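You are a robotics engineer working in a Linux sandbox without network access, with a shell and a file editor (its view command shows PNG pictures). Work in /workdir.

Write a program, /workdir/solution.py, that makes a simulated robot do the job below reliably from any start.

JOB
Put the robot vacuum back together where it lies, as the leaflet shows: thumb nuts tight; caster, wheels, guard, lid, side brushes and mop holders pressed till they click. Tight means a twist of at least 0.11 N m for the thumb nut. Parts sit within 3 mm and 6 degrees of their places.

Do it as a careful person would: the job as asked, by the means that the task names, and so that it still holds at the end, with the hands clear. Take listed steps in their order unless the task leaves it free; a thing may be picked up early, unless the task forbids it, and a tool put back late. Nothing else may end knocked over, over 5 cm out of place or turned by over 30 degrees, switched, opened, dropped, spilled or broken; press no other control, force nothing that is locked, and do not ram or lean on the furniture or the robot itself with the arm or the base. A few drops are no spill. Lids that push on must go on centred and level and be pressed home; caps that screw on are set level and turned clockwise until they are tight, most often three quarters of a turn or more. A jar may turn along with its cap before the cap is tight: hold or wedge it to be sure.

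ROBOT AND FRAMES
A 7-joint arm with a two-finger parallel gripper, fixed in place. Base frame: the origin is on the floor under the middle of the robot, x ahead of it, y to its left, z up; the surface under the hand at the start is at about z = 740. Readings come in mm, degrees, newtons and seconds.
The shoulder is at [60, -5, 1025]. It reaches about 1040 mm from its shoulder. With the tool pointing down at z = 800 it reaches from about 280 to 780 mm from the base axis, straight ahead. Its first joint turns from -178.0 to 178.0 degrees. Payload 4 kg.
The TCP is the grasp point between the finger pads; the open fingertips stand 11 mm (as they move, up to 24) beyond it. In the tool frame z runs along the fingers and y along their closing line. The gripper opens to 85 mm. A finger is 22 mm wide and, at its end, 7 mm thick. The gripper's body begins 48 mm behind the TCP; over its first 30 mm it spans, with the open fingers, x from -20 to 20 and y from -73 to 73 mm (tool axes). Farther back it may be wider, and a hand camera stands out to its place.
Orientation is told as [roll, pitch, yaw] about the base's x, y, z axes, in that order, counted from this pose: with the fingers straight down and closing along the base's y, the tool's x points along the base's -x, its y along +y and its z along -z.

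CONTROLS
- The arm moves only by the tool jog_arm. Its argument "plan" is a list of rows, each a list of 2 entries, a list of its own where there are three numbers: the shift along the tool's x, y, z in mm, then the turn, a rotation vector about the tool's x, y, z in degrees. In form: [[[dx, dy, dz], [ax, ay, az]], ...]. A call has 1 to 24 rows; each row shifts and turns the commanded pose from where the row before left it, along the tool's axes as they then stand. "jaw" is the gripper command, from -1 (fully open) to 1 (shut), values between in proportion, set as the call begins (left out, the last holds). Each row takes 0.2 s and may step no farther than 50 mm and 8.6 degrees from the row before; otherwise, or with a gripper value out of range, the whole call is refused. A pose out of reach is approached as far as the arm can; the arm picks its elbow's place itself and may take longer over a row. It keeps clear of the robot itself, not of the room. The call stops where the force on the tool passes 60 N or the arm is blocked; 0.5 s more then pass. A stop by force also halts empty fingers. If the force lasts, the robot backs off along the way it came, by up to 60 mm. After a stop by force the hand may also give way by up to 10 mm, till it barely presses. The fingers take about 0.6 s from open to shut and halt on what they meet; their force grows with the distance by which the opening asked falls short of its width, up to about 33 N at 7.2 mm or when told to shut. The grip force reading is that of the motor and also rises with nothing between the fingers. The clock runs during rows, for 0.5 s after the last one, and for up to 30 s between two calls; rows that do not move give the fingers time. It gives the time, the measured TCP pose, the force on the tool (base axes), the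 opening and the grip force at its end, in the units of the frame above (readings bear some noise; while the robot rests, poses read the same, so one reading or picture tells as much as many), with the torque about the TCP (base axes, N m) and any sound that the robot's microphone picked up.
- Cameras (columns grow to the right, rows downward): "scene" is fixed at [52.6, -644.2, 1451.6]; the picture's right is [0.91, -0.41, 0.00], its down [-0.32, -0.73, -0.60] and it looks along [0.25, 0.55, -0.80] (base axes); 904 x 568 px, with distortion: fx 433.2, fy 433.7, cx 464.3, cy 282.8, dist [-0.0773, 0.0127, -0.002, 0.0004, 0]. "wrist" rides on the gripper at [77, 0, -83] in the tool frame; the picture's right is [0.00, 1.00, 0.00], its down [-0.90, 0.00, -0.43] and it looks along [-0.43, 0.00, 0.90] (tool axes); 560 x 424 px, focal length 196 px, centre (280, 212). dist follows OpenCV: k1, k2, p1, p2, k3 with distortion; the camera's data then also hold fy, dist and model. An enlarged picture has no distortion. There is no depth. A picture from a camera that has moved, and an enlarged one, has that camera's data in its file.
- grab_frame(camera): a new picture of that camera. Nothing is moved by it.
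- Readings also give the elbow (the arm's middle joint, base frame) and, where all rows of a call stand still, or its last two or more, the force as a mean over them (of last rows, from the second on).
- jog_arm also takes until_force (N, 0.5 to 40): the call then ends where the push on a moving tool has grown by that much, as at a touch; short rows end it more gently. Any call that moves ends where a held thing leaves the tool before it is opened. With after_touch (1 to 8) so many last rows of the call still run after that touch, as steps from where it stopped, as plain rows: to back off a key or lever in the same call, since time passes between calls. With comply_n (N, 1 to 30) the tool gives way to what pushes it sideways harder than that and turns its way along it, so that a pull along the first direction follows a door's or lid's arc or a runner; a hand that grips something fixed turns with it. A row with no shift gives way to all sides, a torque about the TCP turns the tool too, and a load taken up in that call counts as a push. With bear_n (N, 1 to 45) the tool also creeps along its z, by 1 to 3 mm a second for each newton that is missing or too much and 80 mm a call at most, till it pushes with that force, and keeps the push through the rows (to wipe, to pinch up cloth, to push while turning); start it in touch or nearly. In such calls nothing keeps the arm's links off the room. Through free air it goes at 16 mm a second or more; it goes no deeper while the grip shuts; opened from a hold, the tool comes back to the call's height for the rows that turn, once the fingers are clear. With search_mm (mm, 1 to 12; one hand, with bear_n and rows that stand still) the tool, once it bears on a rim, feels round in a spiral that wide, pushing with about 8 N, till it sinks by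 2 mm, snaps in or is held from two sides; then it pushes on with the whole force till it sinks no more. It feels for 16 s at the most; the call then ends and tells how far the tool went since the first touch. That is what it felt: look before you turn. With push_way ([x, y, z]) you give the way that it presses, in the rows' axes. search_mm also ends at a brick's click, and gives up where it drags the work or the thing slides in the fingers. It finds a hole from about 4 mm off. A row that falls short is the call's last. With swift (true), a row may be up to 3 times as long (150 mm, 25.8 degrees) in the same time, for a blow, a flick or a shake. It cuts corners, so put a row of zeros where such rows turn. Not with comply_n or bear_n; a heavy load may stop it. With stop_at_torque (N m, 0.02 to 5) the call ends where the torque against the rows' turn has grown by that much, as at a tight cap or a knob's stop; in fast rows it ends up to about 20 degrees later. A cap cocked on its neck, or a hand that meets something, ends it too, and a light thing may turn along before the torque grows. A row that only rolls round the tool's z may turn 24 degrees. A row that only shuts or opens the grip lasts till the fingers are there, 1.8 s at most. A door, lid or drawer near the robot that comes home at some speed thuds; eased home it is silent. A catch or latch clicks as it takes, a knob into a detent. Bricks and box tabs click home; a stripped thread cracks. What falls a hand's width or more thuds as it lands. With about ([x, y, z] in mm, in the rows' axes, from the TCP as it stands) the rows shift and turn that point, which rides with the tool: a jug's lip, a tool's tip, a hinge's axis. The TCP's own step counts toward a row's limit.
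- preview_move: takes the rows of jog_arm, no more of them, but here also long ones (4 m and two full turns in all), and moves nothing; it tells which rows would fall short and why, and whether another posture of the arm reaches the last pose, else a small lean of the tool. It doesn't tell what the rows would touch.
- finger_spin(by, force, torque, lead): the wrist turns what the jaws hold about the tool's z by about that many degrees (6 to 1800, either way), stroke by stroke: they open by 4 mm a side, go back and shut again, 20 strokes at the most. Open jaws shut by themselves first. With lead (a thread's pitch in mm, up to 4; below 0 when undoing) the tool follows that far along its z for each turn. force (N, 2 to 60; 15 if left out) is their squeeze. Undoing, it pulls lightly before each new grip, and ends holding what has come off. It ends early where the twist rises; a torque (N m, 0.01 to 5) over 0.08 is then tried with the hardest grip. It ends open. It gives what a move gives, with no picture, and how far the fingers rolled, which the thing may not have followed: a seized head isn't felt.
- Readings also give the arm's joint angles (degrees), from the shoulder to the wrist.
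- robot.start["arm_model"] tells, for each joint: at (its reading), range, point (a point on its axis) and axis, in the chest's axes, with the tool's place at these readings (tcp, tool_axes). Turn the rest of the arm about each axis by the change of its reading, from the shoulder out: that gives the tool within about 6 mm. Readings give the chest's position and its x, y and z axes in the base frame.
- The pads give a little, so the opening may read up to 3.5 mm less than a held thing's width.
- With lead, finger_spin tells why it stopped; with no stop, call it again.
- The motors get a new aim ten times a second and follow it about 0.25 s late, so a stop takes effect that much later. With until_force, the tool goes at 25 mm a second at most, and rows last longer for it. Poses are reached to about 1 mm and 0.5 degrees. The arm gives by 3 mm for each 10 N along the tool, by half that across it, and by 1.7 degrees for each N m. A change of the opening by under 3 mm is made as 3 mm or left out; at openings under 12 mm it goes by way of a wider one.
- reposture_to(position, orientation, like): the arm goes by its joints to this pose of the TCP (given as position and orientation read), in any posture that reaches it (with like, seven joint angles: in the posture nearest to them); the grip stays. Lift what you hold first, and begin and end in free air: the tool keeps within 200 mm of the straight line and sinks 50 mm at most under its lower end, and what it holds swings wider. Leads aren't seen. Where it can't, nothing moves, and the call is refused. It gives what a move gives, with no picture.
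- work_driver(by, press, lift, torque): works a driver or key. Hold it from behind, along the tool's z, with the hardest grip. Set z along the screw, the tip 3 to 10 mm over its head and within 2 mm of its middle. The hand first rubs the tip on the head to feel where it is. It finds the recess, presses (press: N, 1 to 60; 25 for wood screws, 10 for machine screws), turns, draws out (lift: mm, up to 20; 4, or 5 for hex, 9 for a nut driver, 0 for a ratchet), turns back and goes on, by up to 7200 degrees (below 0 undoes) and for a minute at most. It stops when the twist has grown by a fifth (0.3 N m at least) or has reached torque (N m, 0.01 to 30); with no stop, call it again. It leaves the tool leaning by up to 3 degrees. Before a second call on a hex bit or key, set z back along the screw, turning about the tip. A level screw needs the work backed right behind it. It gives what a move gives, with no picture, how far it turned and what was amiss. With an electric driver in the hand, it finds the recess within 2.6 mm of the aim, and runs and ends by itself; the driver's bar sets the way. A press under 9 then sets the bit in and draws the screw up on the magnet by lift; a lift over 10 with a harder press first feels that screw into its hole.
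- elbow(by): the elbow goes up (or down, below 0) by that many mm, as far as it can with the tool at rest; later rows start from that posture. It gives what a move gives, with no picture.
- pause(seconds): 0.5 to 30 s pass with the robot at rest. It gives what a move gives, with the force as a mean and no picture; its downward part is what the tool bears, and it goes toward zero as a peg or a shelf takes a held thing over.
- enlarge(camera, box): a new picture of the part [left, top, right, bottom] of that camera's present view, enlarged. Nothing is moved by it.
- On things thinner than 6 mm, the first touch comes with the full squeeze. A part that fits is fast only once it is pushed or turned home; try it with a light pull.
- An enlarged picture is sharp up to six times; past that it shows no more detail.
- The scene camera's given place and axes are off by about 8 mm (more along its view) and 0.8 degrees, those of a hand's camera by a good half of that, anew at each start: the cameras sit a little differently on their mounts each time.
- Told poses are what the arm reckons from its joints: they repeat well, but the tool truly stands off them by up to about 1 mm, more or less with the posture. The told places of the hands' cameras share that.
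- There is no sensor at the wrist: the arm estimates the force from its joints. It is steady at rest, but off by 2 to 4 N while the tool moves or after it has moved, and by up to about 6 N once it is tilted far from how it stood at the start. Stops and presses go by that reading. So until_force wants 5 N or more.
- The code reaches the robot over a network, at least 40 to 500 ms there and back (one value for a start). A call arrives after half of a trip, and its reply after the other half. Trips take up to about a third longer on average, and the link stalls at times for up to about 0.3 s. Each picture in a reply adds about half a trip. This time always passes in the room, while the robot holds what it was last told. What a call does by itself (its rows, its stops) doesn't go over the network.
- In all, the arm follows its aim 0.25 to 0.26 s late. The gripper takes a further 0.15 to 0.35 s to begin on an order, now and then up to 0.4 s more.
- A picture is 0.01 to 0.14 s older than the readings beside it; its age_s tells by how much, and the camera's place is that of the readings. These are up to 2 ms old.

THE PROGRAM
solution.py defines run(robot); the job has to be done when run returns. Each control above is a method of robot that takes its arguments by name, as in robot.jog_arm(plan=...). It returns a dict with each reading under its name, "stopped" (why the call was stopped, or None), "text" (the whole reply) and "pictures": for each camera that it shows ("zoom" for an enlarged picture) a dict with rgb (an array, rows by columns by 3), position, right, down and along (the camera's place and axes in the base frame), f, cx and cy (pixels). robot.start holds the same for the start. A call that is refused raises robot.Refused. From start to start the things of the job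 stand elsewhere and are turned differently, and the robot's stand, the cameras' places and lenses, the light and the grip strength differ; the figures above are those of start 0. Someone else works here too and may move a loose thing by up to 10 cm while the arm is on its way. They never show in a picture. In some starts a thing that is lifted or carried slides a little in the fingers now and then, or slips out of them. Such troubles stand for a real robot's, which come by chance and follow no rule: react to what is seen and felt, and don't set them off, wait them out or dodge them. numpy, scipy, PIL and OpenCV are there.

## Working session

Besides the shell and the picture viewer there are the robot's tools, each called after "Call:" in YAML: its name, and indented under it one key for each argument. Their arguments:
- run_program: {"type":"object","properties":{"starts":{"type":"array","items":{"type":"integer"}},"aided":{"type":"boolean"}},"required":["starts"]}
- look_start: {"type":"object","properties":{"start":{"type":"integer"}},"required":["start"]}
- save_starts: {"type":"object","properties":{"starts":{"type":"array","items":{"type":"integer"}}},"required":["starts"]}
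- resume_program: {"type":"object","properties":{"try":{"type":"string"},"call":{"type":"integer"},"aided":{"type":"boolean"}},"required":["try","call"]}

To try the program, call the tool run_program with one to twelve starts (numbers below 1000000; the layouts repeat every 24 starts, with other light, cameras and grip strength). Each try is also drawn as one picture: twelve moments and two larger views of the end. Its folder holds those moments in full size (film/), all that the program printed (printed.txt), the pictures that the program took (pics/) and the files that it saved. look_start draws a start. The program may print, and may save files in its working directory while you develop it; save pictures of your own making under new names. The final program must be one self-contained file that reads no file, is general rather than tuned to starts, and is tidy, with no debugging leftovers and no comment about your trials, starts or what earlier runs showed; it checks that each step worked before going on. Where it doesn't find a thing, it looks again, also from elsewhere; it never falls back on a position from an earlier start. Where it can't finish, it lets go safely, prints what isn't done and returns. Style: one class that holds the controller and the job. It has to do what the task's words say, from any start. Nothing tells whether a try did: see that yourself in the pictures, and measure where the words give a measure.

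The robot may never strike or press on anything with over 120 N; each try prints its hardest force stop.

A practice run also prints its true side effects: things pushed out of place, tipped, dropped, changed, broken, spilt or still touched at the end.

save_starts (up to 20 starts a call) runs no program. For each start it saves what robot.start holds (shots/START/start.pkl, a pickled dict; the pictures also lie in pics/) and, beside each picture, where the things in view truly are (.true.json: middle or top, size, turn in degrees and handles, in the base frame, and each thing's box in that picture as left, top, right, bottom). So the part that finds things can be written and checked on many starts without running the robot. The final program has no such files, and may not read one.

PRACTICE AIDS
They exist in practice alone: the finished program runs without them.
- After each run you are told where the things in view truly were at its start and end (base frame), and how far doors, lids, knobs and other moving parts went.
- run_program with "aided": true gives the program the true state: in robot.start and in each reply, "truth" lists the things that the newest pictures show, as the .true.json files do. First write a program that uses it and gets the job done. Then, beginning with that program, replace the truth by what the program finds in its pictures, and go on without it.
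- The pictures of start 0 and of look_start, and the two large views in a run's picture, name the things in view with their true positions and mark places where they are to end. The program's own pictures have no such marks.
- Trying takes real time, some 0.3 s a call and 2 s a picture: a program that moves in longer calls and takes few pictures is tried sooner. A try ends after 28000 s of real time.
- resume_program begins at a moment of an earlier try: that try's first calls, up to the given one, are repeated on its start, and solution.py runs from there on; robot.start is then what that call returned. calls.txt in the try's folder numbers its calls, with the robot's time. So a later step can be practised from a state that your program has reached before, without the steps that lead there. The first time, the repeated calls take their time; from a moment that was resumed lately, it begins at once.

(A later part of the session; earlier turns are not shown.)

View /tmp/m.png

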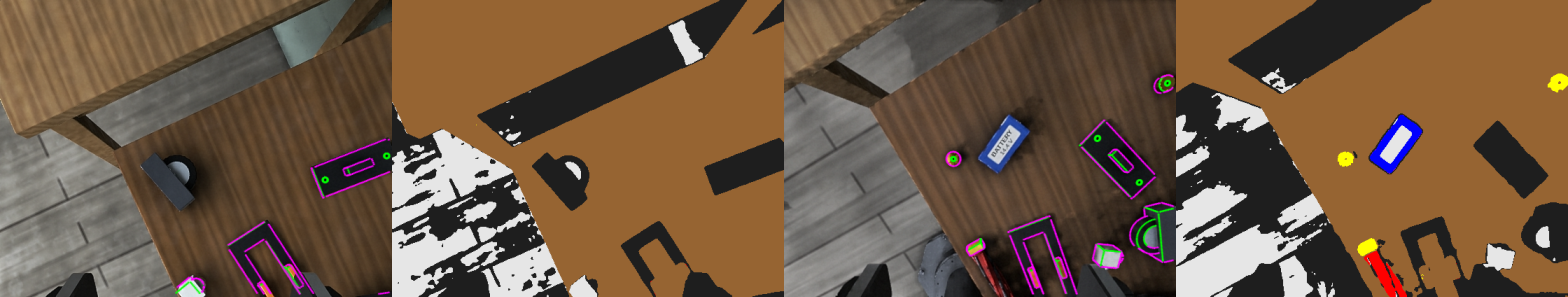

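```bash
cd /workdir && wc -l dev/p*.py && cat dev/p1_geom.py
```

```text
   333 dev/p1_geom.py
   228 dev/p2_things.py
   403 dev/p3_sight.py
   172 dev/p4_plan.py
   890 dev/p5_job.py
    20 dev/plantest.py
  2046 total
"""Reassembles the robot vacuum in the order of its leaflet.

Every thing is a small model of boxes and rods. Colours in the wrist camera say roughly where
a thing is, its edges say exactly where. The same fit calibrates the camera on the vacuum,
measures how a part sits in the fingers and checks it in its seat.
Lengths are mm, angles degrees, poses 4x4 matrices in the base frame unless said otherwise.
"""
from itertools import islice, product
from types import SimpleNamespace as Record

import cv2
import numpy as np
from scipy.spatial.transform import Rotation

EYE = np.eye(3)
UP = EYE[2]
BOTH = (1, -1)
CORNERS = np.array([(x, y, z) for x in BOTH for y in BOTH for z in BOTH])
RING = np.array([(np.cos(angle), np.sin(angle), z) for angle in np.arange(12) * np.pi / 6 for z in BOTH])


# ---------------------------------------------------------------- poses

def turn(axis, degrees):
    return cv2.Rodrigues(np.radians(degrees) * np.asarray(axis, float))[0]


def rotvec(rotation):
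    return Rotation.from_matrix(rotation).as_rotvec(degrees=True)


def pose(position=(0, 0, 0), rotation=EYE):
    frame = np.eye(4)
    frame[:3, :3], frame[:3, 3] = rotation, position
    return frame


def flat(x, y, z, yaw=0.0):
    return pose((x, y, z), turn(UP, yaw))


def inverse(frame):
    return pose(-frame[:3, :3].T @ frame[:3, 3], frame[:3, :3].T)


def apply(frame, points):
    return np.asarray(points, float) @ frame[:3, :3].T + frame[:3, 3]


def shifted(frame, offset):
    return pose(frame[:3, 3] + offset, frame[:3, :3])


def nudged(frame, step):
    """The frame shifted by step[:3] and turned about its own origin by step[3:]."""
    return pose(frame[:3, 3] + step[:3], turn(step[3:], 1.0) @ frame[:3, :3])


def difference(frame, origin):
    """The step that nudges origin onto frame."""
    return np.r_[frame[:3, 3] - origin[:3, 3], rotvec(frame[:3, :3] @ origin[:3, :3].T)]


def heading(vector):
    return np.degrees(np.arctan2(vector[1], vector[0]))


def wrap(angle, period=360.0):
    return (angle + period / 2) % period - period / 2


def unit(vectors):
    return vectors / np.maximum(np.linalg.norm(vectors, axis=-1, keepdims=True), 1e-9)


def norm(vector):
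    return float(np.linalg.norm(vector))


# ---------------------------------------------------------------- shapes

def box(size, foot, colour, at=(0, 0), bevel=0.0, yaw=0.0, base=np.eye(4)):
    """A box standing at height foot over base."""
    return Record(round=False, half=np.array(size) / 2, frame=base @ flat(*at, foot + size[2] / 2, yaw),
                  colour=colour, bevel=bevel)


def rod(diameter, length, foot, colour, at=(0, 0), bevel=0.0, axis=EYE):
    """A cylinder standing at height foot, then turned about its middle by axis."""
    solid = box((diameter, diameter, length), foot, colour, at, bevel)
    solid.round, solid.frame = True, solid.frame @ pose(rotation=axis)
    return solid


def spread(length):
    """Evenly spaced stations between -1 and 1 for an edge of this length."""
    count = max(2, int(round(length / 2.5)))
    return (np.arange(count) + 0.5) / count * 2 - 1


def edge_rows(points, tangent, first, second, bevel=0.0):
    """Edge samples: core point, tangent, the normals of the two faces, the bevel's radius."""
    columns = np.broadcast_arrays(points - bevel * (first + second), tangent, first, second)
    return np.c_[np.hstack(columns), np.full(len(points), bevel)]


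def outline(half, height, rounded=False, top=1, wall=0, bevel=0.0):
    """Edge samples round a level rectangle or circle; wall is 1 outside, -1 in a hole, 0 for paint."""
    if rounded:
        angle = spread(max(2 * np.pi * half[0], 80)) * np.pi
        out = np.c_[np.cos(angle), np.sin(angle), 0 * angle]
        points = out * half[0]
    else:
        sides = [(sign * EYE[k], EYE[1 - k] * half[1 - k] * 0.94, half[k]) for k in (0, 1) for sign in (1, -1)]
        runs = [np.outer(spread(2 * norm(along)), along) + normal * far for normal, along, far in sides]
        out = np.vstack([np.tile(side[0], (len(run), 1)) for side, run in zip(sides, runs)])
        points = np.vstack(runs)
    return edge_rows(points + height * UP, np.cross(UP, out), top * UP, wall * out if wall else top * UP, bevel)


def moved_edges(frame, rows):
    turned = (rows[:, :12].reshape(-1, 4, 3) @ frame[:3, :3].T).reshape(-1, 12)
    turned[:, :3] += frame[:3, 3]
    return np.c_[turned, rows[:, 12]]


def paint(size, height, at=(0, 0), yaw=0.0, top=1, wall=0):
    """Edge samples of a level mark: a rectangle, or a disc where size is one number."""
    return moved_edges(flat(*at, 0, yaw), outline(np.broadcast_to(size, 2) / 2, height, np.isscalar(size), top, wall))


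def mouths(size, tall):
    """Edge samples of both ends of an upright hole."""
    return [paint(size, tall, wall=-1), paint(size, 0, top=-1, wall=-1)]


def ball_edges(radius, height):
    """Edge samples that lie on a ball's outline from wherever it is seen."""
    tangents = unit(np.array([way for way in np.ndindex(3, 3, 3) if way != (1, 1, 1)]) - 1.0)
    tangents = np.vstack([tangents @ turn((1, 2, 3), degrees) for degrees in (0, 8)])
    return edge_rows(np.tile(height * UP, (len(tangents), 1)), tangents, 0 * UP, 0 * UP, radius)


def solid_edges(solid):
    half = solid.half
    rows = [outline(half, top * half[2], solid.round, top, 1, solid.bevel) for top in BOTH]
    upright = np.outer(spread(2 * half[2]) * 0.85, half * UP)
    for sign in (1, -1):
        if solid.round:
            rows.append(edge_rows(upright, sign * UP, 0 * UP, 0 * UP, half[0]))
        else:
            rows += [edge_rows(upright + half * (sign, other, 0), UP, sign * EYE[0], other * EYE[1], solid.bevel)
                     for other in (1, -1)]
    return moved_edges(solid.frame, np.vstack(rows))


def shape(solids, rough=(), marks=(), hollows=(), glossy=False):
    """A model: solids with true edges, rough solids that only give colour and hide things, marks, and hollows."""
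    edges = [solid_edges(solid) for solid in solids] + list(marks) + [np.zeros((0, 13))]
    solids = [*solids, *rough]
    hull = np.vstack([apply(solid.frame, solid.half * (RING if solid.round else CORNERS)) for solid in solids])
    middle = (hull.min(0) + hull.max(0)) / 2
    weights = [solid.half.prod() for solid in solids]
    return Record(solids=solids, hollows=hollows, edges=np.vstack(edges), hull=hull, middle=middle, glossy=glossy,
                  centre=np.average([solid.frame[:3, 3] for solid in solids], 0, weights),
                  radius=1.04 * np.linalg.norm(hull - middle, axis=1).max())


def span(solid, frame, origin, rays, grow):
    """Where rays enter and leave a solid of a thing that stands at frame."""
    place, half = frame @ solid.frame, np.maximum(solid.half + grow, 0)
    origin, rays = (origin - place[:3, 3]) @ place[:3, :3], rays @ place[:3, :3]
    safe = np.where(np.abs(rays) < 1e-9, 1e-9, rays)
    one, two = (-half - origin) / safe, (half - origin) / safe
    near, far = np.maximum.reduce(list(np.minimum(one, two).T)), np.minimum.reduce(list(np.maximum(one, two).T))
    if solid.round:
        a = np.maximum(safe[:, 0] ** 2 + safe[:, 1] ** 2, 1e-12)
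        b = (origin[:2] * safe[:, :2]).sum(1)
        square = b * b - a * (origin[:2] @ origin[:2] - half[0] ** 2)
        root = np.sqrt(np.maximum(square, 0))
        near = np.where(square > 0, np.maximum(near, (-b - root) / a), np.inf)
        far = np.minimum(far, (-b + root) / a)
    return near, far


def cast(things, origin, rays, grow=0.0):
    """Distance and colour at which each ray first meets one of the (shape, pose) things."""
    depth, colour = np.full(len(rays), np.inf), np.full(len(rays), -1)
    for model, frame in things:
        line = apply(frame, model.middle) - origin
        chosen = np.flatnonzero(line @ line - (rays @ line) ** 2 < (model.radius + 2 * abs(grow)) ** 2)
        if len(chosen) == 0:
            continue
        gaps = [(*span(hollow, frame, origin, rays[chosen], -grow), hollow.colour) for hollow in model.hollows]
        for solid in model.solids:
            near, far = span(solid, frame, origin, rays[chosen], grow)
            shown = np.full(len(chosen), solid.colour)
            for enter, leave, lining in gaps:
                within = (enter < near) & (near < leave)
                near[within], shown[within] = leave[within], lining
            hit = (near < far) & (near > 0) & (near < depth[chosen])
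            depth[chosen[hit]], colour[chosen[hit]] = near[hit], shown[hit]
    return depth, colour


def outside(solid, points):
    """How far the points lie outside a solid; below zero within it."""
    local = np.abs((points - solid.frame[:3, 3]) @ solid.frame[:3, :3])
    if solid.round:
        local = np.c_[np.hypot(local[:, 0], local[:, 1]), np.zeros(len(local)), local[:, 2]]
    gap = local - solid.half
    return np.linalg.norm(np.maximum(gap, 0), axis=1) + np.minimum(gap.max(1), 0)


def clearance(things, points, enough=80.0):
    """Distance from each point to the nearest of the (shape, pose) things, up to enough."""
    best = np.full(len(points), enough)
    for model, frame in things:
        local = (points - frame[:3, 3]) @ frame[:3, :3]
        chosen = np.flatnonzero(np.linalg.norm(local - model.middle, axis=1) < model.radius + enough)
        if len(chosen):
            gap = np.min([outside(solid, local[chosen]) for solid in model.solids], 0)
            gap = np.max([gap, *[-outside(hollow, local[chosen]) for hollow in model.hollows]], 0)
            best[chosen] = np.minimum(best[chosen], gap)
    return best


# ---------------------------------------------------------------- edges in pictures

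def project(view, points):
    local = (points - view.frame[:3, 3]) @ view.frame[:3, :3]
    return view.centre + view.f * local[..., :2] / np.maximum(local[..., 2:], 1.0)


def rays_through(view, pixels):
    return unit(np.c_[(pixels - view.centre) / view.f, np.ones(len(pixels))]) @ view.frame[:3, :3].T


def in_picture(view, pixels, margin=0.0):
    return ((pixels > margin) & (pixels < np.array(view.rgb.shape[1::-1]) - margin)).all(-1)


def visible_edges(view, model, frame, others=()):
    """The model's edge points that the view can see, their tangents, and which are on the outline."""
    rows = moved_edges(frame, model.edges)
    core, tangent, first, second, bevel = np.split(rows, [3, 6, 9, 12], axis=1)
    eye = view.frame[:3, 3]
    sight = unit(eye - core)
    facing = np.c_[(first * sight).sum(1), (second * sight).sum(1)]
    limb = ~first.any(1)
    rim = limb | (facing.min(1) < 0.08)
    across = unit(np.cross(tangent, sight))
    across *= np.where(limb, 1, np.sign((across * (first + second)).sum(1)))[:, None]
    points = core + bevel * np.where(rim[:, None], across, unit(first + second))
    keep = (limb | (facing.max(1) > 0.08)) & (np.abs((tangent * sight).sum(1)) < 0.95)
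    keep &= in_picture(view, project(view, points), 4)
    points, tangent, rim = points[keep], tangent[keep], rim[keep]
    distance, rays = np.linalg.norm(points - eye, axis=1), unit(points - eye)
    keep = cast([(model, frame)], eye, rays, -0.5)[0] > distance - 1.5
    keep &= cast(others, eye, rays, 1.0)[0] > distance - 2.5
    return points[keep], tangent[keep], rim[keep]


def match_edges(view, points, tangent, reach):
    """For each edge point, the best change of colour within reach mm across it in the picture."""
    pixels = project(view, points)
    along = unit(project(view, points + tangent) - pixels)
    normal = along[:, ::-1] * (1, -1)
    scale = view.f / ((points - view.frame[:3, 3]) @ view.frame[:3, 2])
    limit = np.maximum(reach * scale, 2.0)
    steps = np.arange(-int(limit.max()) - 2, int(limit.max()) + 3)
    profile = 0
    for slide in (-2, 0, 2):
        grid = (pixels + slide * along - 0.5)[:, None] + steps[None, :, None] * normal[:, None]
        profile += cv2.remap(view.smooth, grid.astype(np.float32), None, cv2.INTER_LINEAR, borderMode=cv2.BORDER_REPLICATE)
    slope = np.linalg.norm(profile[:, 2:] - profile[:, :-2], axis=2) / 3
    before, middle, after = slope[:, :-2], slope[:, 1:-1], slope[:, 2:]
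    contrast = middle / (profile[:, 2:-2].mean(2) / 3 + 25)
    offsets = steps[2:-2] / limit[:, None]
    merit = np.where((middle >= before) & (middle > after) & (np.abs(offsets) <= 1),
                     np.sqrt(contrast) * np.exp(-offsets ** 2), 0)
    best = (np.arange(len(points)), merit.argmax(1))
    bend = np.minimum(before[best] - 2 * middle[best] + after[best], -1e-6)
    offset = steps[2:-2][best[1]] + np.clip(0.5 * (before[best] - after[best]) / bend, -0.5, 0.5)
    weight = np.where(merit[best] > 0, np.clip(contrast[best] / 0.12 - 0.3, 0, 1), 0)
    return Record(points=points, normal=normal, scale=scale, weight=weight,
                  level=(pixels * normal).sum(1) + offset)


def edge_misses(view, match, points=None):
    """How far, in mm, the model's edge points lie from the edges found for them."""
    pixels = project(view, match.points if points is None else points)
    return ((pixels * match.normal).sum(1) - match.level) / match.scale


def robust_step(miss, slope, weight, reach, prior, drift):
    """The least-squares step for linearised misses that pays little heed to the stray ones."""
    step = np.zeros(len(drift))
    for _ in range(5):
        trust = weight / (1 + ((miss + slope @ step) / (0.35 * reach)) ** 2) ** 2 / 0.8 ** 2
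        step = -np.linalg.solve(slope.T * trust @ slope + prior, slope.T * trust @ miss + prior @ drift)
    return step


def fit(views, model, frame, doubt, others=(), reaches=(3.0, 2.0, 1.2, 0.7, 0.5), axes=EYE):
    """Refines a pose on the edges in the views; doubt holds its six errors along and about axes.

    Returns the pose and the share of the model's outline that lies on an edge in the pictures.
    """
    guess, support = frame, 0.0
    basis = np.kron(np.eye(2), axes)
    prior = basis / np.square(doubt) @ basis.T
    for reach in reaches:
        seen = [(view, visible_edges(view, model, frame, [*others, *view.hand])) for view in views]
        seen = [(view, match_edges(view, points, tangent, reach), rim)
                for view, (points, tangent, rim) in seen if len(points) > 5]
        if not seen:
            return guess, 0.0
        local = [apply(inverse(frame), match.points) for _, match, _ in seen]
        weight = np.concatenate([match.weight * np.where(rim, 1, 0.6) for _, match, rim in seen])

        def misses(trial):
            return np.concatenate([edge_misses(view, match, apply(trial, points))
                                   for (view, match, _), points in zip(seen, local)])

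        miss = misses(frame)
        slope = np.array([misses(nudged(frame, step)) - miss for step in 0.01 * np.eye(6)]).T / 0.01
        step = robust_step(miss, slope, weight, reach, prior, difference(frame, guess))
        frame = nudged(frame, step)
        counts = np.concatenate([np.where(rim, 1, 0.3) for _, _, rim in seen])
        near = np.abs(miss + slope @ step) < np.concatenate([0.3 + 0.5 / match.scale for _, match, _ in seen])
        support = float((counts * near * np.concatenate([m.weight > 0.15 for _, m, _ in seen])).sum() / counts.sum())
    return frame, support
```

```bash
cd /workdir && cat dev/p5_job.py | head -420
```

```text
from p4_plan import *  #DEV
from tracer import trace  #DEV


# ---------------------------------------------------------------- the job

SQUEEZE = 9.0
TWIST = 0.21
PITCH = 1.0


class Assembler:
    """Drives the arm, keeps track of what lies where, and does the leaflet's steps one by one."""

    def __init__(self, robot):
        self.robot, self.state = robot, robot.start
        self.arm = arm_sizes(robot.start)
        self.aim = self.tool
        self.lens, self.balance, self.bias = np.eye(4), 1 / DECK_TINT, np.zeros(3)
        self.camera = make_view(robot.start["pictures"]["wrist"], self.lens, self.balance, self.bias)
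        self.mount = inverse(self.tool) @ self.camera.told
        self.table = 740.0
        self.vacuum = self.outline = self.held = self.astray = None
        self.fixtures, self.loose, self.seated, self.mishaps, self.deck_views = [], [], [], [], []
        self.clicked = self.pressed = False
        self.grasps = {}

    # ------------------------------------------------------------ state

    @property
    def tool(self):
        told = Rotation.from_euler("xyz", self.state["orientation"], degrees=True).as_matrix()
        return pose(self.state["position"], told @ np.diag([-1.0, 1.0, -1.0]))

    @property
    def opening(self):
        return float(np.clip(self.state["grip_width"], 0, OPEN))

    @property
    def halted(self):
        """Whether the last call was stopped or fell short."""
        return bool(self.state["stopped"]) or any(key.startswith("out of reach") for key in self.state)

    def fitted(self):
        return [(part.kind.model, self.vacuum @ part.seat) for part in self.seated]

    def forget(self, part):
        self.loose = [other for other in self.loose if other is not part]

    def things(self, but=None):
        """All that is known to stand in the room, as (shape, pose)."""
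        if self.vacuum is None:
            return []
        return [(VACUUM, self.vacuum), *self.fixtures, *self.fitted(),
                *[(part.kind.model, part.frame) for part in self.loose if part is not but]]

    # ------------------------------------------------------------ moving

    def take_in(self, reply):
        """Notes a reply's readings and sounds, and whether the held part is still in the fingers."""
        self.state = reply
        trace("reply", self)  #DEV
        self.clicked |= any(word in str(reply.get("heard")) for word in ("snap", "click"))
        if self.halted:
            self.aim = self.tool
        if self.held and (self.opening < self.held.width - 5 or reply["finger_force"] < 0.25 * self.held.force):
            self.held, self.astray = None, self.tool[:3, 3]
            raise RuntimeError("it slipped out of the fingers")

    def send(self, poses, opening=None, **options):
        """Runs through the tool poses; returns whether nothing stopped the arm."""
        if opening is not None:
            options["jaw"] = float(np.clip(1 - 2 * opening / OPEN, -1, 1))
        poses = [step for start, goal in zip([self.aim, *poses], poses) for step in straight(start, goal)]
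        for first in range(0, len(poses), 24):
            rows = []
            for goal in poses[first:first + 24]:
                step, self.aim = inverse(self.aim) @ goal, goal
                rows.append([step[:3, 3].round(4).tolist(), rotvec(step[:3, :3]).round(4).tolist()])
            self.take_in(self.robot.jog_arm(plan=rows, **options))
            if self.halted:
                return False
        return True

    def glide(self, poses, opening=None):
        """Runs through poses in free air, and brings the reckoned aim closer to the measured pose."""
        if not self.send(poses, opening):
            raise RuntimeError("the arm was stopped on its way")
        error = difference(self.tool, self.aim)
        self.aim = nudged(self.aim, error * (0.6 if norm(error) < 2.5 else 1.0))

    def settle(self, goal, opening=None):
        """Goes to a near pose in free air, and once more if it ends far from it."""
        self.glide([goal, goal], opening)
        if norm(difference(goal, self.tool)) > 0.9:
            self.glide([goal, goal])

    def touch(self, goal, force, stride=1.5):
        """Creeps toward the goal; returns whether something was met on the way, and then leaves off pressing."""
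        if self.send(straight(self.aim, goal, stride), until_force=force):
            if norm(difference(self.tool, self.aim)[:3]) < 3:
                return False
            self.send([self.tool] * 2)
        return True

    def set_fingers(self, opening):
        self.send([self.aim] * 4, opening)

    def gap_along(self, tools):
        """The least distance of the hand and what it holds from anything known."""
        things = self.things()
        gap = hand_gap(things, self.table, tools, self.opening)
        if self.held:
            points = np.vstack([apply(tool @ self.held.local, self.held.model.hull) for tool in tools])
            gap = min(gap, clearance(things, points).min(), points[:, 2].min() - self.table)
        return gap

    def raised(self, tool, height, radius):
        """The pose lifted to that height over the table and drawn in to that radius, or as the reach demands."""
        numbers = around_shoulder(self.arm, tool)
        numbers[1] = min(numbers[1], radius)
        numbers[2] = max(numbers[2], self.table + height - self.arm.shoulder[2])
        for inward in (0, 15, -15, 30, -30, 60, -60, 100, -100, -150):
            trial = from_shoulder(self.arm, numbers - inward * np.eye(6)[1])
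            if reachable(self.arm, trial, 12):
                return trial
        return from_shoulder(self.arm, numbers)

    def travel(self, goal, opening=None):
        """Goes to a pose in free air, on the lowest way round the shoulder that clears everything."""
        best = None
        for height, radius in ((130, 1e3), (170, 1e3), (170, 600), (230, 1e3), (230, 500), (340, 500)):
            first, last = self.raised(self.aim, height, radius), self.raised(goal, height, radius)
            middle = swing(self.arm, first, last)
            awkward = not all(reachable(self.arm, tool) for tool in middle)
            merit = min(self.gap_along([first, *middle]), 18) - 9 * awkward
            if best is None or merit > best[0]:
                best = merit, [first, *middle]
            if merit >= 18:
                break
        path = best[1]
        while path:
            piece, path = (path, []) if len(path) < 16 else (path[:12], path[12:])
            self.glide(piece, opening)
            if abs(self.state["joint angles"][2]) > 22 and reachable(self.arm, self.aim):
                self.unwind(self.aim)
        self.glide([goal, goal])

    def unwind(self, goal):
        """Goes to a pose in free air by the joints, into the posture with the elbow up."""
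        angles = Rotation.from_matrix(goal[:3, :3] @ np.diag([-1.0, 1.0, -1.0])).as_euler("xyz", degrees=True)
        reply = self.robot.reposture_to(position=goal[:3, 3].tolist(), orientation=angles.tolist(),
                                        like=posture(self.arm, goal).tolist())
        self.aim = goal
        self.take_in(reply)

    # ------------------------------------------------------------ looking

    def picture(self, point=None, size=None):
        """A wrist picture that shows about size mm round point, or all that the camera sees."""
        half = np.array(self.camera.rgb.shape[1::-1]) / 2
        centre, zoom = half, 1.0
        if point is not None:
            local = apply(inverse(self.tool @ self.mount @ self.lens), point)
            zoom = np.clip(2 * half[1] * local[2] / (self.camera.f * size), 1, 6)
            centre = np.clip(half + self.camera.f * local[:2] / local[2], half / zoom, 2 * half - half / zoom)
        edges = np.r_[centre - half / zoom, centre + half / zoom].round().astype(int).tolist()
        zoomed = self.robot.enlarge(camera="wrist", box=edges)["pictures"]["zoom"]
        view = make_view(zoomed, self.lens, self.balance, self.bias)
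        view.tool = view.told @ inverse(self.mount)
        view.hand = [(hand_shape(self.opening), view.tool)]
        return view

    def viewpoint(self, point, distance, twist=0.0, side=0.0, front=0.0):
        """A free pose in which the camera sees point from about that far.

        As far as the reach allows, it looks from side degrees to the right and front degrees in front of straight above.
        """
        bearing = heading(point - self.arm.shoulder)
        radial, tangent, _ = turn(UP, bearing).T
        choices = product(range(-40, 65, 5), (0, 60, 120, 240, 400), (1, 0.5, 0) if side else (1,))
        for slant, farther, share in sorted(choices, key=lambda way: abs(way[0] - front) + way[1] / 4 - 50 * way[2]):
            lean = turn(radial, side * share) @ turn(tangent, -slant)
            axes = lean @ pointing(bearing + twist, 10.5)
            tool = pose(point + (distance + farther) * lean[:, 2] - axes @ self.mount[:3, 3], axes)
            if (reachable(self.arm, tool, 14) and tool[2, 3] > self.table + 120
                    and around_shoulder(self.arm, tool)[1] > 260 and abs(wrap(heading(tool[:3, 3]) - bearing)) < 90
                    and hand_gap(self.things(), self.table, [tool], OPEN) > 25):
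                return tool
        raise RuntimeError("there is no place to look from")

    def look_at(self, point, distance, size, twist=0.0, side=0.0, front=0.0):
        self.travel(self.viewpoint(point, distance, twist, side, front), OPEN)
        return self.picture(point, size)

    def lookout(self, bearing, lean):
        """A pose high over everything that stands on the table."""
        return from_shoulder(self.arm, np.r_[bearing, 450 + 5 * lean, 100 + lean, 0, -lean, 0])

    def find_vacuum(self):
        for bearing in (0, -45, 45, -90, 90):
            self.unwind(self.lookout(bearing, 5))
            view = self.picture()
            seeds = [self.arm.shoulder + turn(UP, bearing) @ (430, side, 0) for side in (-300, 0, 300)]
            frames = [flat(*seed[:2], self.table + DECK_HEIGHT, yaw) for seed in seeds for yaw in range(0, 360, 15)]
            frame, _, share = best_overlap(sketch(view, frames[24][:3, 3], 5), VACUUM, frames, 180, 15)
            if share > 0.3:
                view = self.look_at(frame[:3, 3], 380, 400)
                frame, support = fit_vacuum(view, [nudged(frame, (0, 0, rise, 0, 0, yaw))
                                                   for rise in (0, 14, -14) for yaw in (0, 6, -6)], 80)
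                trace("note", "vacuum", share, support)  #DEV
                if support > 0.6:
                    return flat(*frame[:3, 3], heading(frame[:3, 0])), view
        raise RuntimeError("the vacuum is not to be seen")

    def calibrate(self):
        """Finds the vacuum, and learns from it the camera's tint and its true place on the hand."""
        frame, view = self.find_vacuum()
        plain = [(x, y, 0) for x in (-55, 55) for y in (-100, -75, 75, 100)]
        tint = np.median(sample(view, view.smooth, apply(frame, plain)), axis=0)
        self.balance = tint.mean() / tint * DECK_TINT
        views, tools = [view], [self.tool]
        for twist in (60, 120, 90, 0, -60, -120, -90):
            views.append(self.look_at(frame[:3, 3], 260 if twist % 60 == 0 else 320, 340, twist))
            tools.append(self.tool)
        self.mount, self.bias = mounting(views, tools)
        trace("note", "mount", self.mount[:3, 3], self.bias)  #DEV
        for view in views:
            view.frame = view.told = shifted(view.told, -self.bias)
        self.lens, self.vacuum = calibrate(views, frame, None)
        self.table = self.vacuum[2, 3] - DECK_HEIGHT
        trace("note", "lens", difference(self.lens, np.eye(4)), self.vacuum[:3, 3])  #DEV
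        spot = apply(self.vacuum, (-60, 62, 0))
        tool = pose(spot + fingertip(0) * UP, pointing(heading(spot - self.arm.shoulder)))
        self.travel(shifted(tool, 16 * UP), 0)
        if not self.touch(shifted(tool, -16 * UP), 8):
            raise RuntimeError("the deck is not where it is seen")
        self.lens, self.vacuum = calibrate(views, frame, self.tool[2, 3] - fingertip(0))
        self.table = self.vacuum[2, 3] - DECK_HEIGHT
        trace("note", "lens", difference(self.lens, np.eye(4)), self.vacuum[:3, 3])  #DEV

    def map_room(self):
        """Finds the table's edges, the leaflet and the wall behind it."""
        bearing = heading(self.vacuum[:3, 3] - self.arm.shoulder)
        views = []
        for side, lean in ((-55, 0), (-45, 32), (0, 32), (0, 0), (45, 32), (55, 0)):
            self.travel(self.lookout(bearing + side, lean), OPEN)
            views.append(self.picture())
        self.outline = table_outline(views, self.vacuum)
        frames = [flat(*self.vacuum[:2, 3], self.table, bearing + side) @ flat(260, 0, 0, yaw - side)
                  for side in (-40, 0, 40) for yaw in range(-48, 49, 12)]
        coarse = sketch(views[2], frames[13][:3, 3], 9, self.things())
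        frame = best_overlap(coarse, LEAFLET, frames, 170, 12)[0]
        frame, _, share = best_overlap(coarse, LEAFLET, [frame], 80, 12)
        frame, support = fit(views[1:5], LEAFLET, frame, (20, 20, 0.1, 0.01, 0.01, 5), self.things(), (25, 15, 8, 4, 2))
        trace("note", "leaflet", frame[:3, 3], heading(frame[:3, 0]), share, support, self.outline.ravel())  #DEV
        if share > 0.3:
            self.fixtures.append((LEAFLET, frame))
        sides = [(start + end) / 2 for start, end in zip(self.outline, np.roll(self.outline, 1, 0))]
        outward = unit(np.array(sides) - self.outline.mean(0))
        back = (outward @ frame[:2, 0]).argmax()
        self.fixtures.append((WALL, flat(*sides[back], self.table, heading(outward[back]))))

    def table_sketch(self, view, cell=2.0):
        """A sketch of what lies on the table and is not known yet."""
        centre = on_plane(view, np.array(view.rgb.shape[1::-1]) / 2, self.table)[0]
        coarse = sketch(view, centre, cell, self.things())
        within = inside(self.outline, on_plane(coarse, coarse.pixels, self.table))
        coarse.classes.flat[within < np.where(np.isin(coarse.classes.ravel(), (DARK, LIGHT)), 4, -40)] = MIXED
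        return coarse

    def notice(self, view):
        """Brings the list of loose parts up to date with a picture of the table."""
        for part in list(self.loose):
            model = part.kind.model
            if in_picture(view, project(view, apply(part.frame, model.hull))).mean() > 0.9:
                others = self.things(part)
                frame, area, share = overlap(sketch(view, part.frame[:3, 3], 2, others), model, part.frame, 8)
                frame, support = fit_lying(view, part.kind, frame, others)
                if share + support > 1.25:
                    part.frame, part.trust = frame, share + support
                elif share + support < 1.0 and not hidden(view, model, part.frame, others):
                    trace("note", "forget", part.kind.name, share, support)  #DEV
                    self.forget(part)
        coarse = self.table_sketch(view)
        for colour in (SKY, BLUE, GREEN, RED, PURPLE, TEAL, DARK, YELLOW, LIGHT):
            for middle in patches(coarse, colour):
                point = on_plane(coarse, middle, self.table + 10)[0]
                if clearance(self.things(), point[None])[0] > 5:
                    part = recognise(view, coarse, colour, point - 10 * UP, self.things())
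                    if part:
                        self.loose.append(part)
                        blank_out(coarse, [(part.kind.model, part.frame)])
        trace("view", self, view)  #DEV

    def tiles(self):
        """Points of the table from whose pictures all of it is seen."""
        corner, sides = self.outline[0], sorted(self.outline[[1, 3]] - self.outline[0], key=norm)
        columns, rows = [int(np.ceil(norm(side) / 280)) for side in sides]
        points = [corner + sides[0] * (column + 0.5) / columns + sides[1] * (row + 0.5) / rows
                  for row in range(rows) for column in range(columns)[::-1 if row % 2 else 1]]
        return [np.r_[point, self.table] for point in points if norm(point - self.arm.shoulder[:2]) < 1120]

    def survey(self, twist=0.0, wanted=None):
        """Looks over the table piece by piece, until a part of the wanted kind is seen."""
        for point in self.tiles():
            self.notice(self.look_at(point, 420, 470, twist))
            if any(part.kind is wanted for part in self.loose):
                return

    def watch_deck(self):
        """Looks at the vacuum from two sides; the pictures will show what falls on it. Finds it anew if it has moved."""
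        self.deck_views = [self.look_at(self.vacuum[:3, 3], 320, 460, 0, side) for side in (-16, 16)]
        frame, support = fit(self.deck_views, VACUUM, self.vacuum, (3, 3, 0.5, 0.02, 0.02, 1), self.fitted())
        trace("note", "deck", support, difference(frame, self.vacuum))  #DEV
        if support < 0.5:
            guesses = [self.vacuum @ flat(0, 0, 0, yaw) for yaw in range(-30, 31, 5)]
            moved, better = fit_vacuum(self.deck_views[1], guesses, 130, self.fitted())
            frame = moved if better > support else self.vacuum
        self.vacuum = flat(*frame[:2, 3], self.vacuum[2, 3], heading(frame[:3, 0]))

    def close_views(self, sort, point):
        size = 2 * sort.model.radius + 90
        return [self.look_at(point, 240, size, twist, side) for twist, side in ((0, -26), (0, 0), (0, 26))]

    def identify(self, views, sketches, sort, point):
        """Notes and returns the part of this kind that the views show near point, unless it is known already."""
        things = self.things()
        trace("anyhow", self, views, sketches, sort, point)  #DEV
        seats = [self.vacuum @ flat(*place, sort.level, sort.yaw) for place in sort.seats if sort.period != 120]
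        part = recognise_anyhow(views, sketches, sort, point, things, self.table, seats)
        if not part or any(model is sort.model and norm(apply(frame, model.middle) - apply(part.frame, model.middle)) < 8
                           for model, frame in things):
            return None
        self.loose.append(part)
        trace("note", "found", sort.name, part.frame[:3, 3], part.frame[2, :3], part.trust)  #DEV
        trace("view", self, views[1])  #DEV
        return part

    def search_deck(self, sort):
        """The part of this kind that has come to lie on or against the vacuum since watch_deck, or None."""
        cell, sketches, middles = max(sort.model.radius / 20, 1.4), [], []
        for earlier in self.deck_views:
            self.travel(earlier.tool, OPEN)
            view = self.picture(self.vacuum[:3, 3], 460)
            keep_newcomer(view, earlier, sort, self.vacuum[2, 3])
            trace("classes", self, view)  #DEV
            coarse = sketch(view, self.vacuum[:3, 3], cell, [(part.kind.model, part.frame) for part in self.loose])
            sketches.append(coarse)
            middles.append(clusters(coarse, sort)[:3])
        for pixels in product(*middles):
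            point = meeting(sketches, pixels, self.vacuum[2, 3] + 8, (sort.model.radius / 100) ** 2)
            miss = max(norm(project(coarse, point) - pixel) * coarse.cell for coarse, pixel in zip(sketches, pixels))
            x, y, z = apply(inverse(self.vacuum), point)
            trace("note", "on deck?", x, y, z, miss)  #DEV
            if miss < 0.4 * sort.model.radius + 3 and np.hypot(x, y) < 190 and -70 < z < 70:
                part = self.identify(self.close_views(sort, point), sketches, sort, point)
                if part:
                    return part
        return None

    def search_table(self, sort, centres):
        """A part of this kind that lies on the table near one of these points in whatever pose, or None."""
        tried = []
        for centre in centres:
            coarse = self.table_sketch(self.look_at(np.r_[centre[:2], self.table], 400, 450))
            for pixel in patches(coarse, sort.colour):
                point = on_plane(coarse, pixel, self.table + 15)[0]
                if all(norm(point - other) > 25 for other in tried):
                    tried.append(point)
                    trace("note", "on table?", point)  #DEV
                    views = self.close_views(sort, point)
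                    sketches = [self.table_sketch(view, max(sort.model.radius / 20, 1.0)) for view in views[::2]]
                    part = self.identify(views, sketches, sort, point)
                    if part:
                        return part
        return None

    def search(self, sort, site):
        """Looks for a part that may lie anywhere and anyhow, and was last known near site."""
        self.loose = [part for part in self.loose
                      if part.kind is not sort or norm((part.frame[:3, 3] - site)[:2]) > 40]
        tiles = sorted(self.tiles(), key=lambda point: norm(point - site))
        on_deck = self.search_deck(sort)
        if on_deck and on_deck.trust > 1.05:
            return on_deck
        on_table = self.search_table(sort, [site, *tiles])
        if on_table:
            self.forget(on_deck)
        return on_table or on_deck

    # ------------------------------------------------------------ planning

    def fits(self, tool, grasp, things, margin):
        """Whether the hand has room to open and close at a tool pose, and on its way there."""
        return (lowest_tip(tool, grasp) > self.table + 0.3
                and hand_gap(things, self.table, [tool, backed(tool, 22), backed(tool, 50)], grasp.opening) > margin
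                and hand_gap(things, self.table, [tool], grasp.width) > min(margin, 1) - 3)

    def can_take(self, part, frame, grasp, rules):
        tool = taking(grasp, frame)
        return (not any(alike(tool, other) for other in rules.shunned)
                and self.fits(tool, grasp, self.things(part), rules.margin)
                and self.fits(frame @ grasp.local, grasp, [(part.kind.model, frame)], 0.3))

    def free_spots(self, part):
        """Bare places on the table within easy reach, the roomiest first."""
        steps = np.arange(-700.0, 701, 20)
        points = np.array([(x, y, self.table + 8) for x in steps for y in steps]) + self.arm.shoulder * (1, 1, 0)
        radius = np.linalg.norm(points[:, :2] - self.arm.shoulder[:2], axis=1)
        chosen = (radius > 330) & (radius < 640) & (inside(self.outline, points) > 110)
        chosen &= np.linalg.norm(points[:, :2] - self.vacuum[:2, 3], axis=1) < 560
        points, radius = points[chosen], radius[chosen]
        room = clearance(self.things(part), points, 120.0)
        merit = room - 0.08 * np.abs(radius - 490) - 0.02 * np.linalg.norm(points - part.frame[:3, 3], axis=1)
        spots, taken = [], [frame[:2, 3] for frame in (part.frame, *self.mishaps)]
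        for index in np.argsort(-merit):
            if room[index] > 30 and all(norm(points[index, :2] - other) > 70 for other in taken):
                spots.append(points[index] - 8 * UP)
                taken.append(points[index, :2])
```

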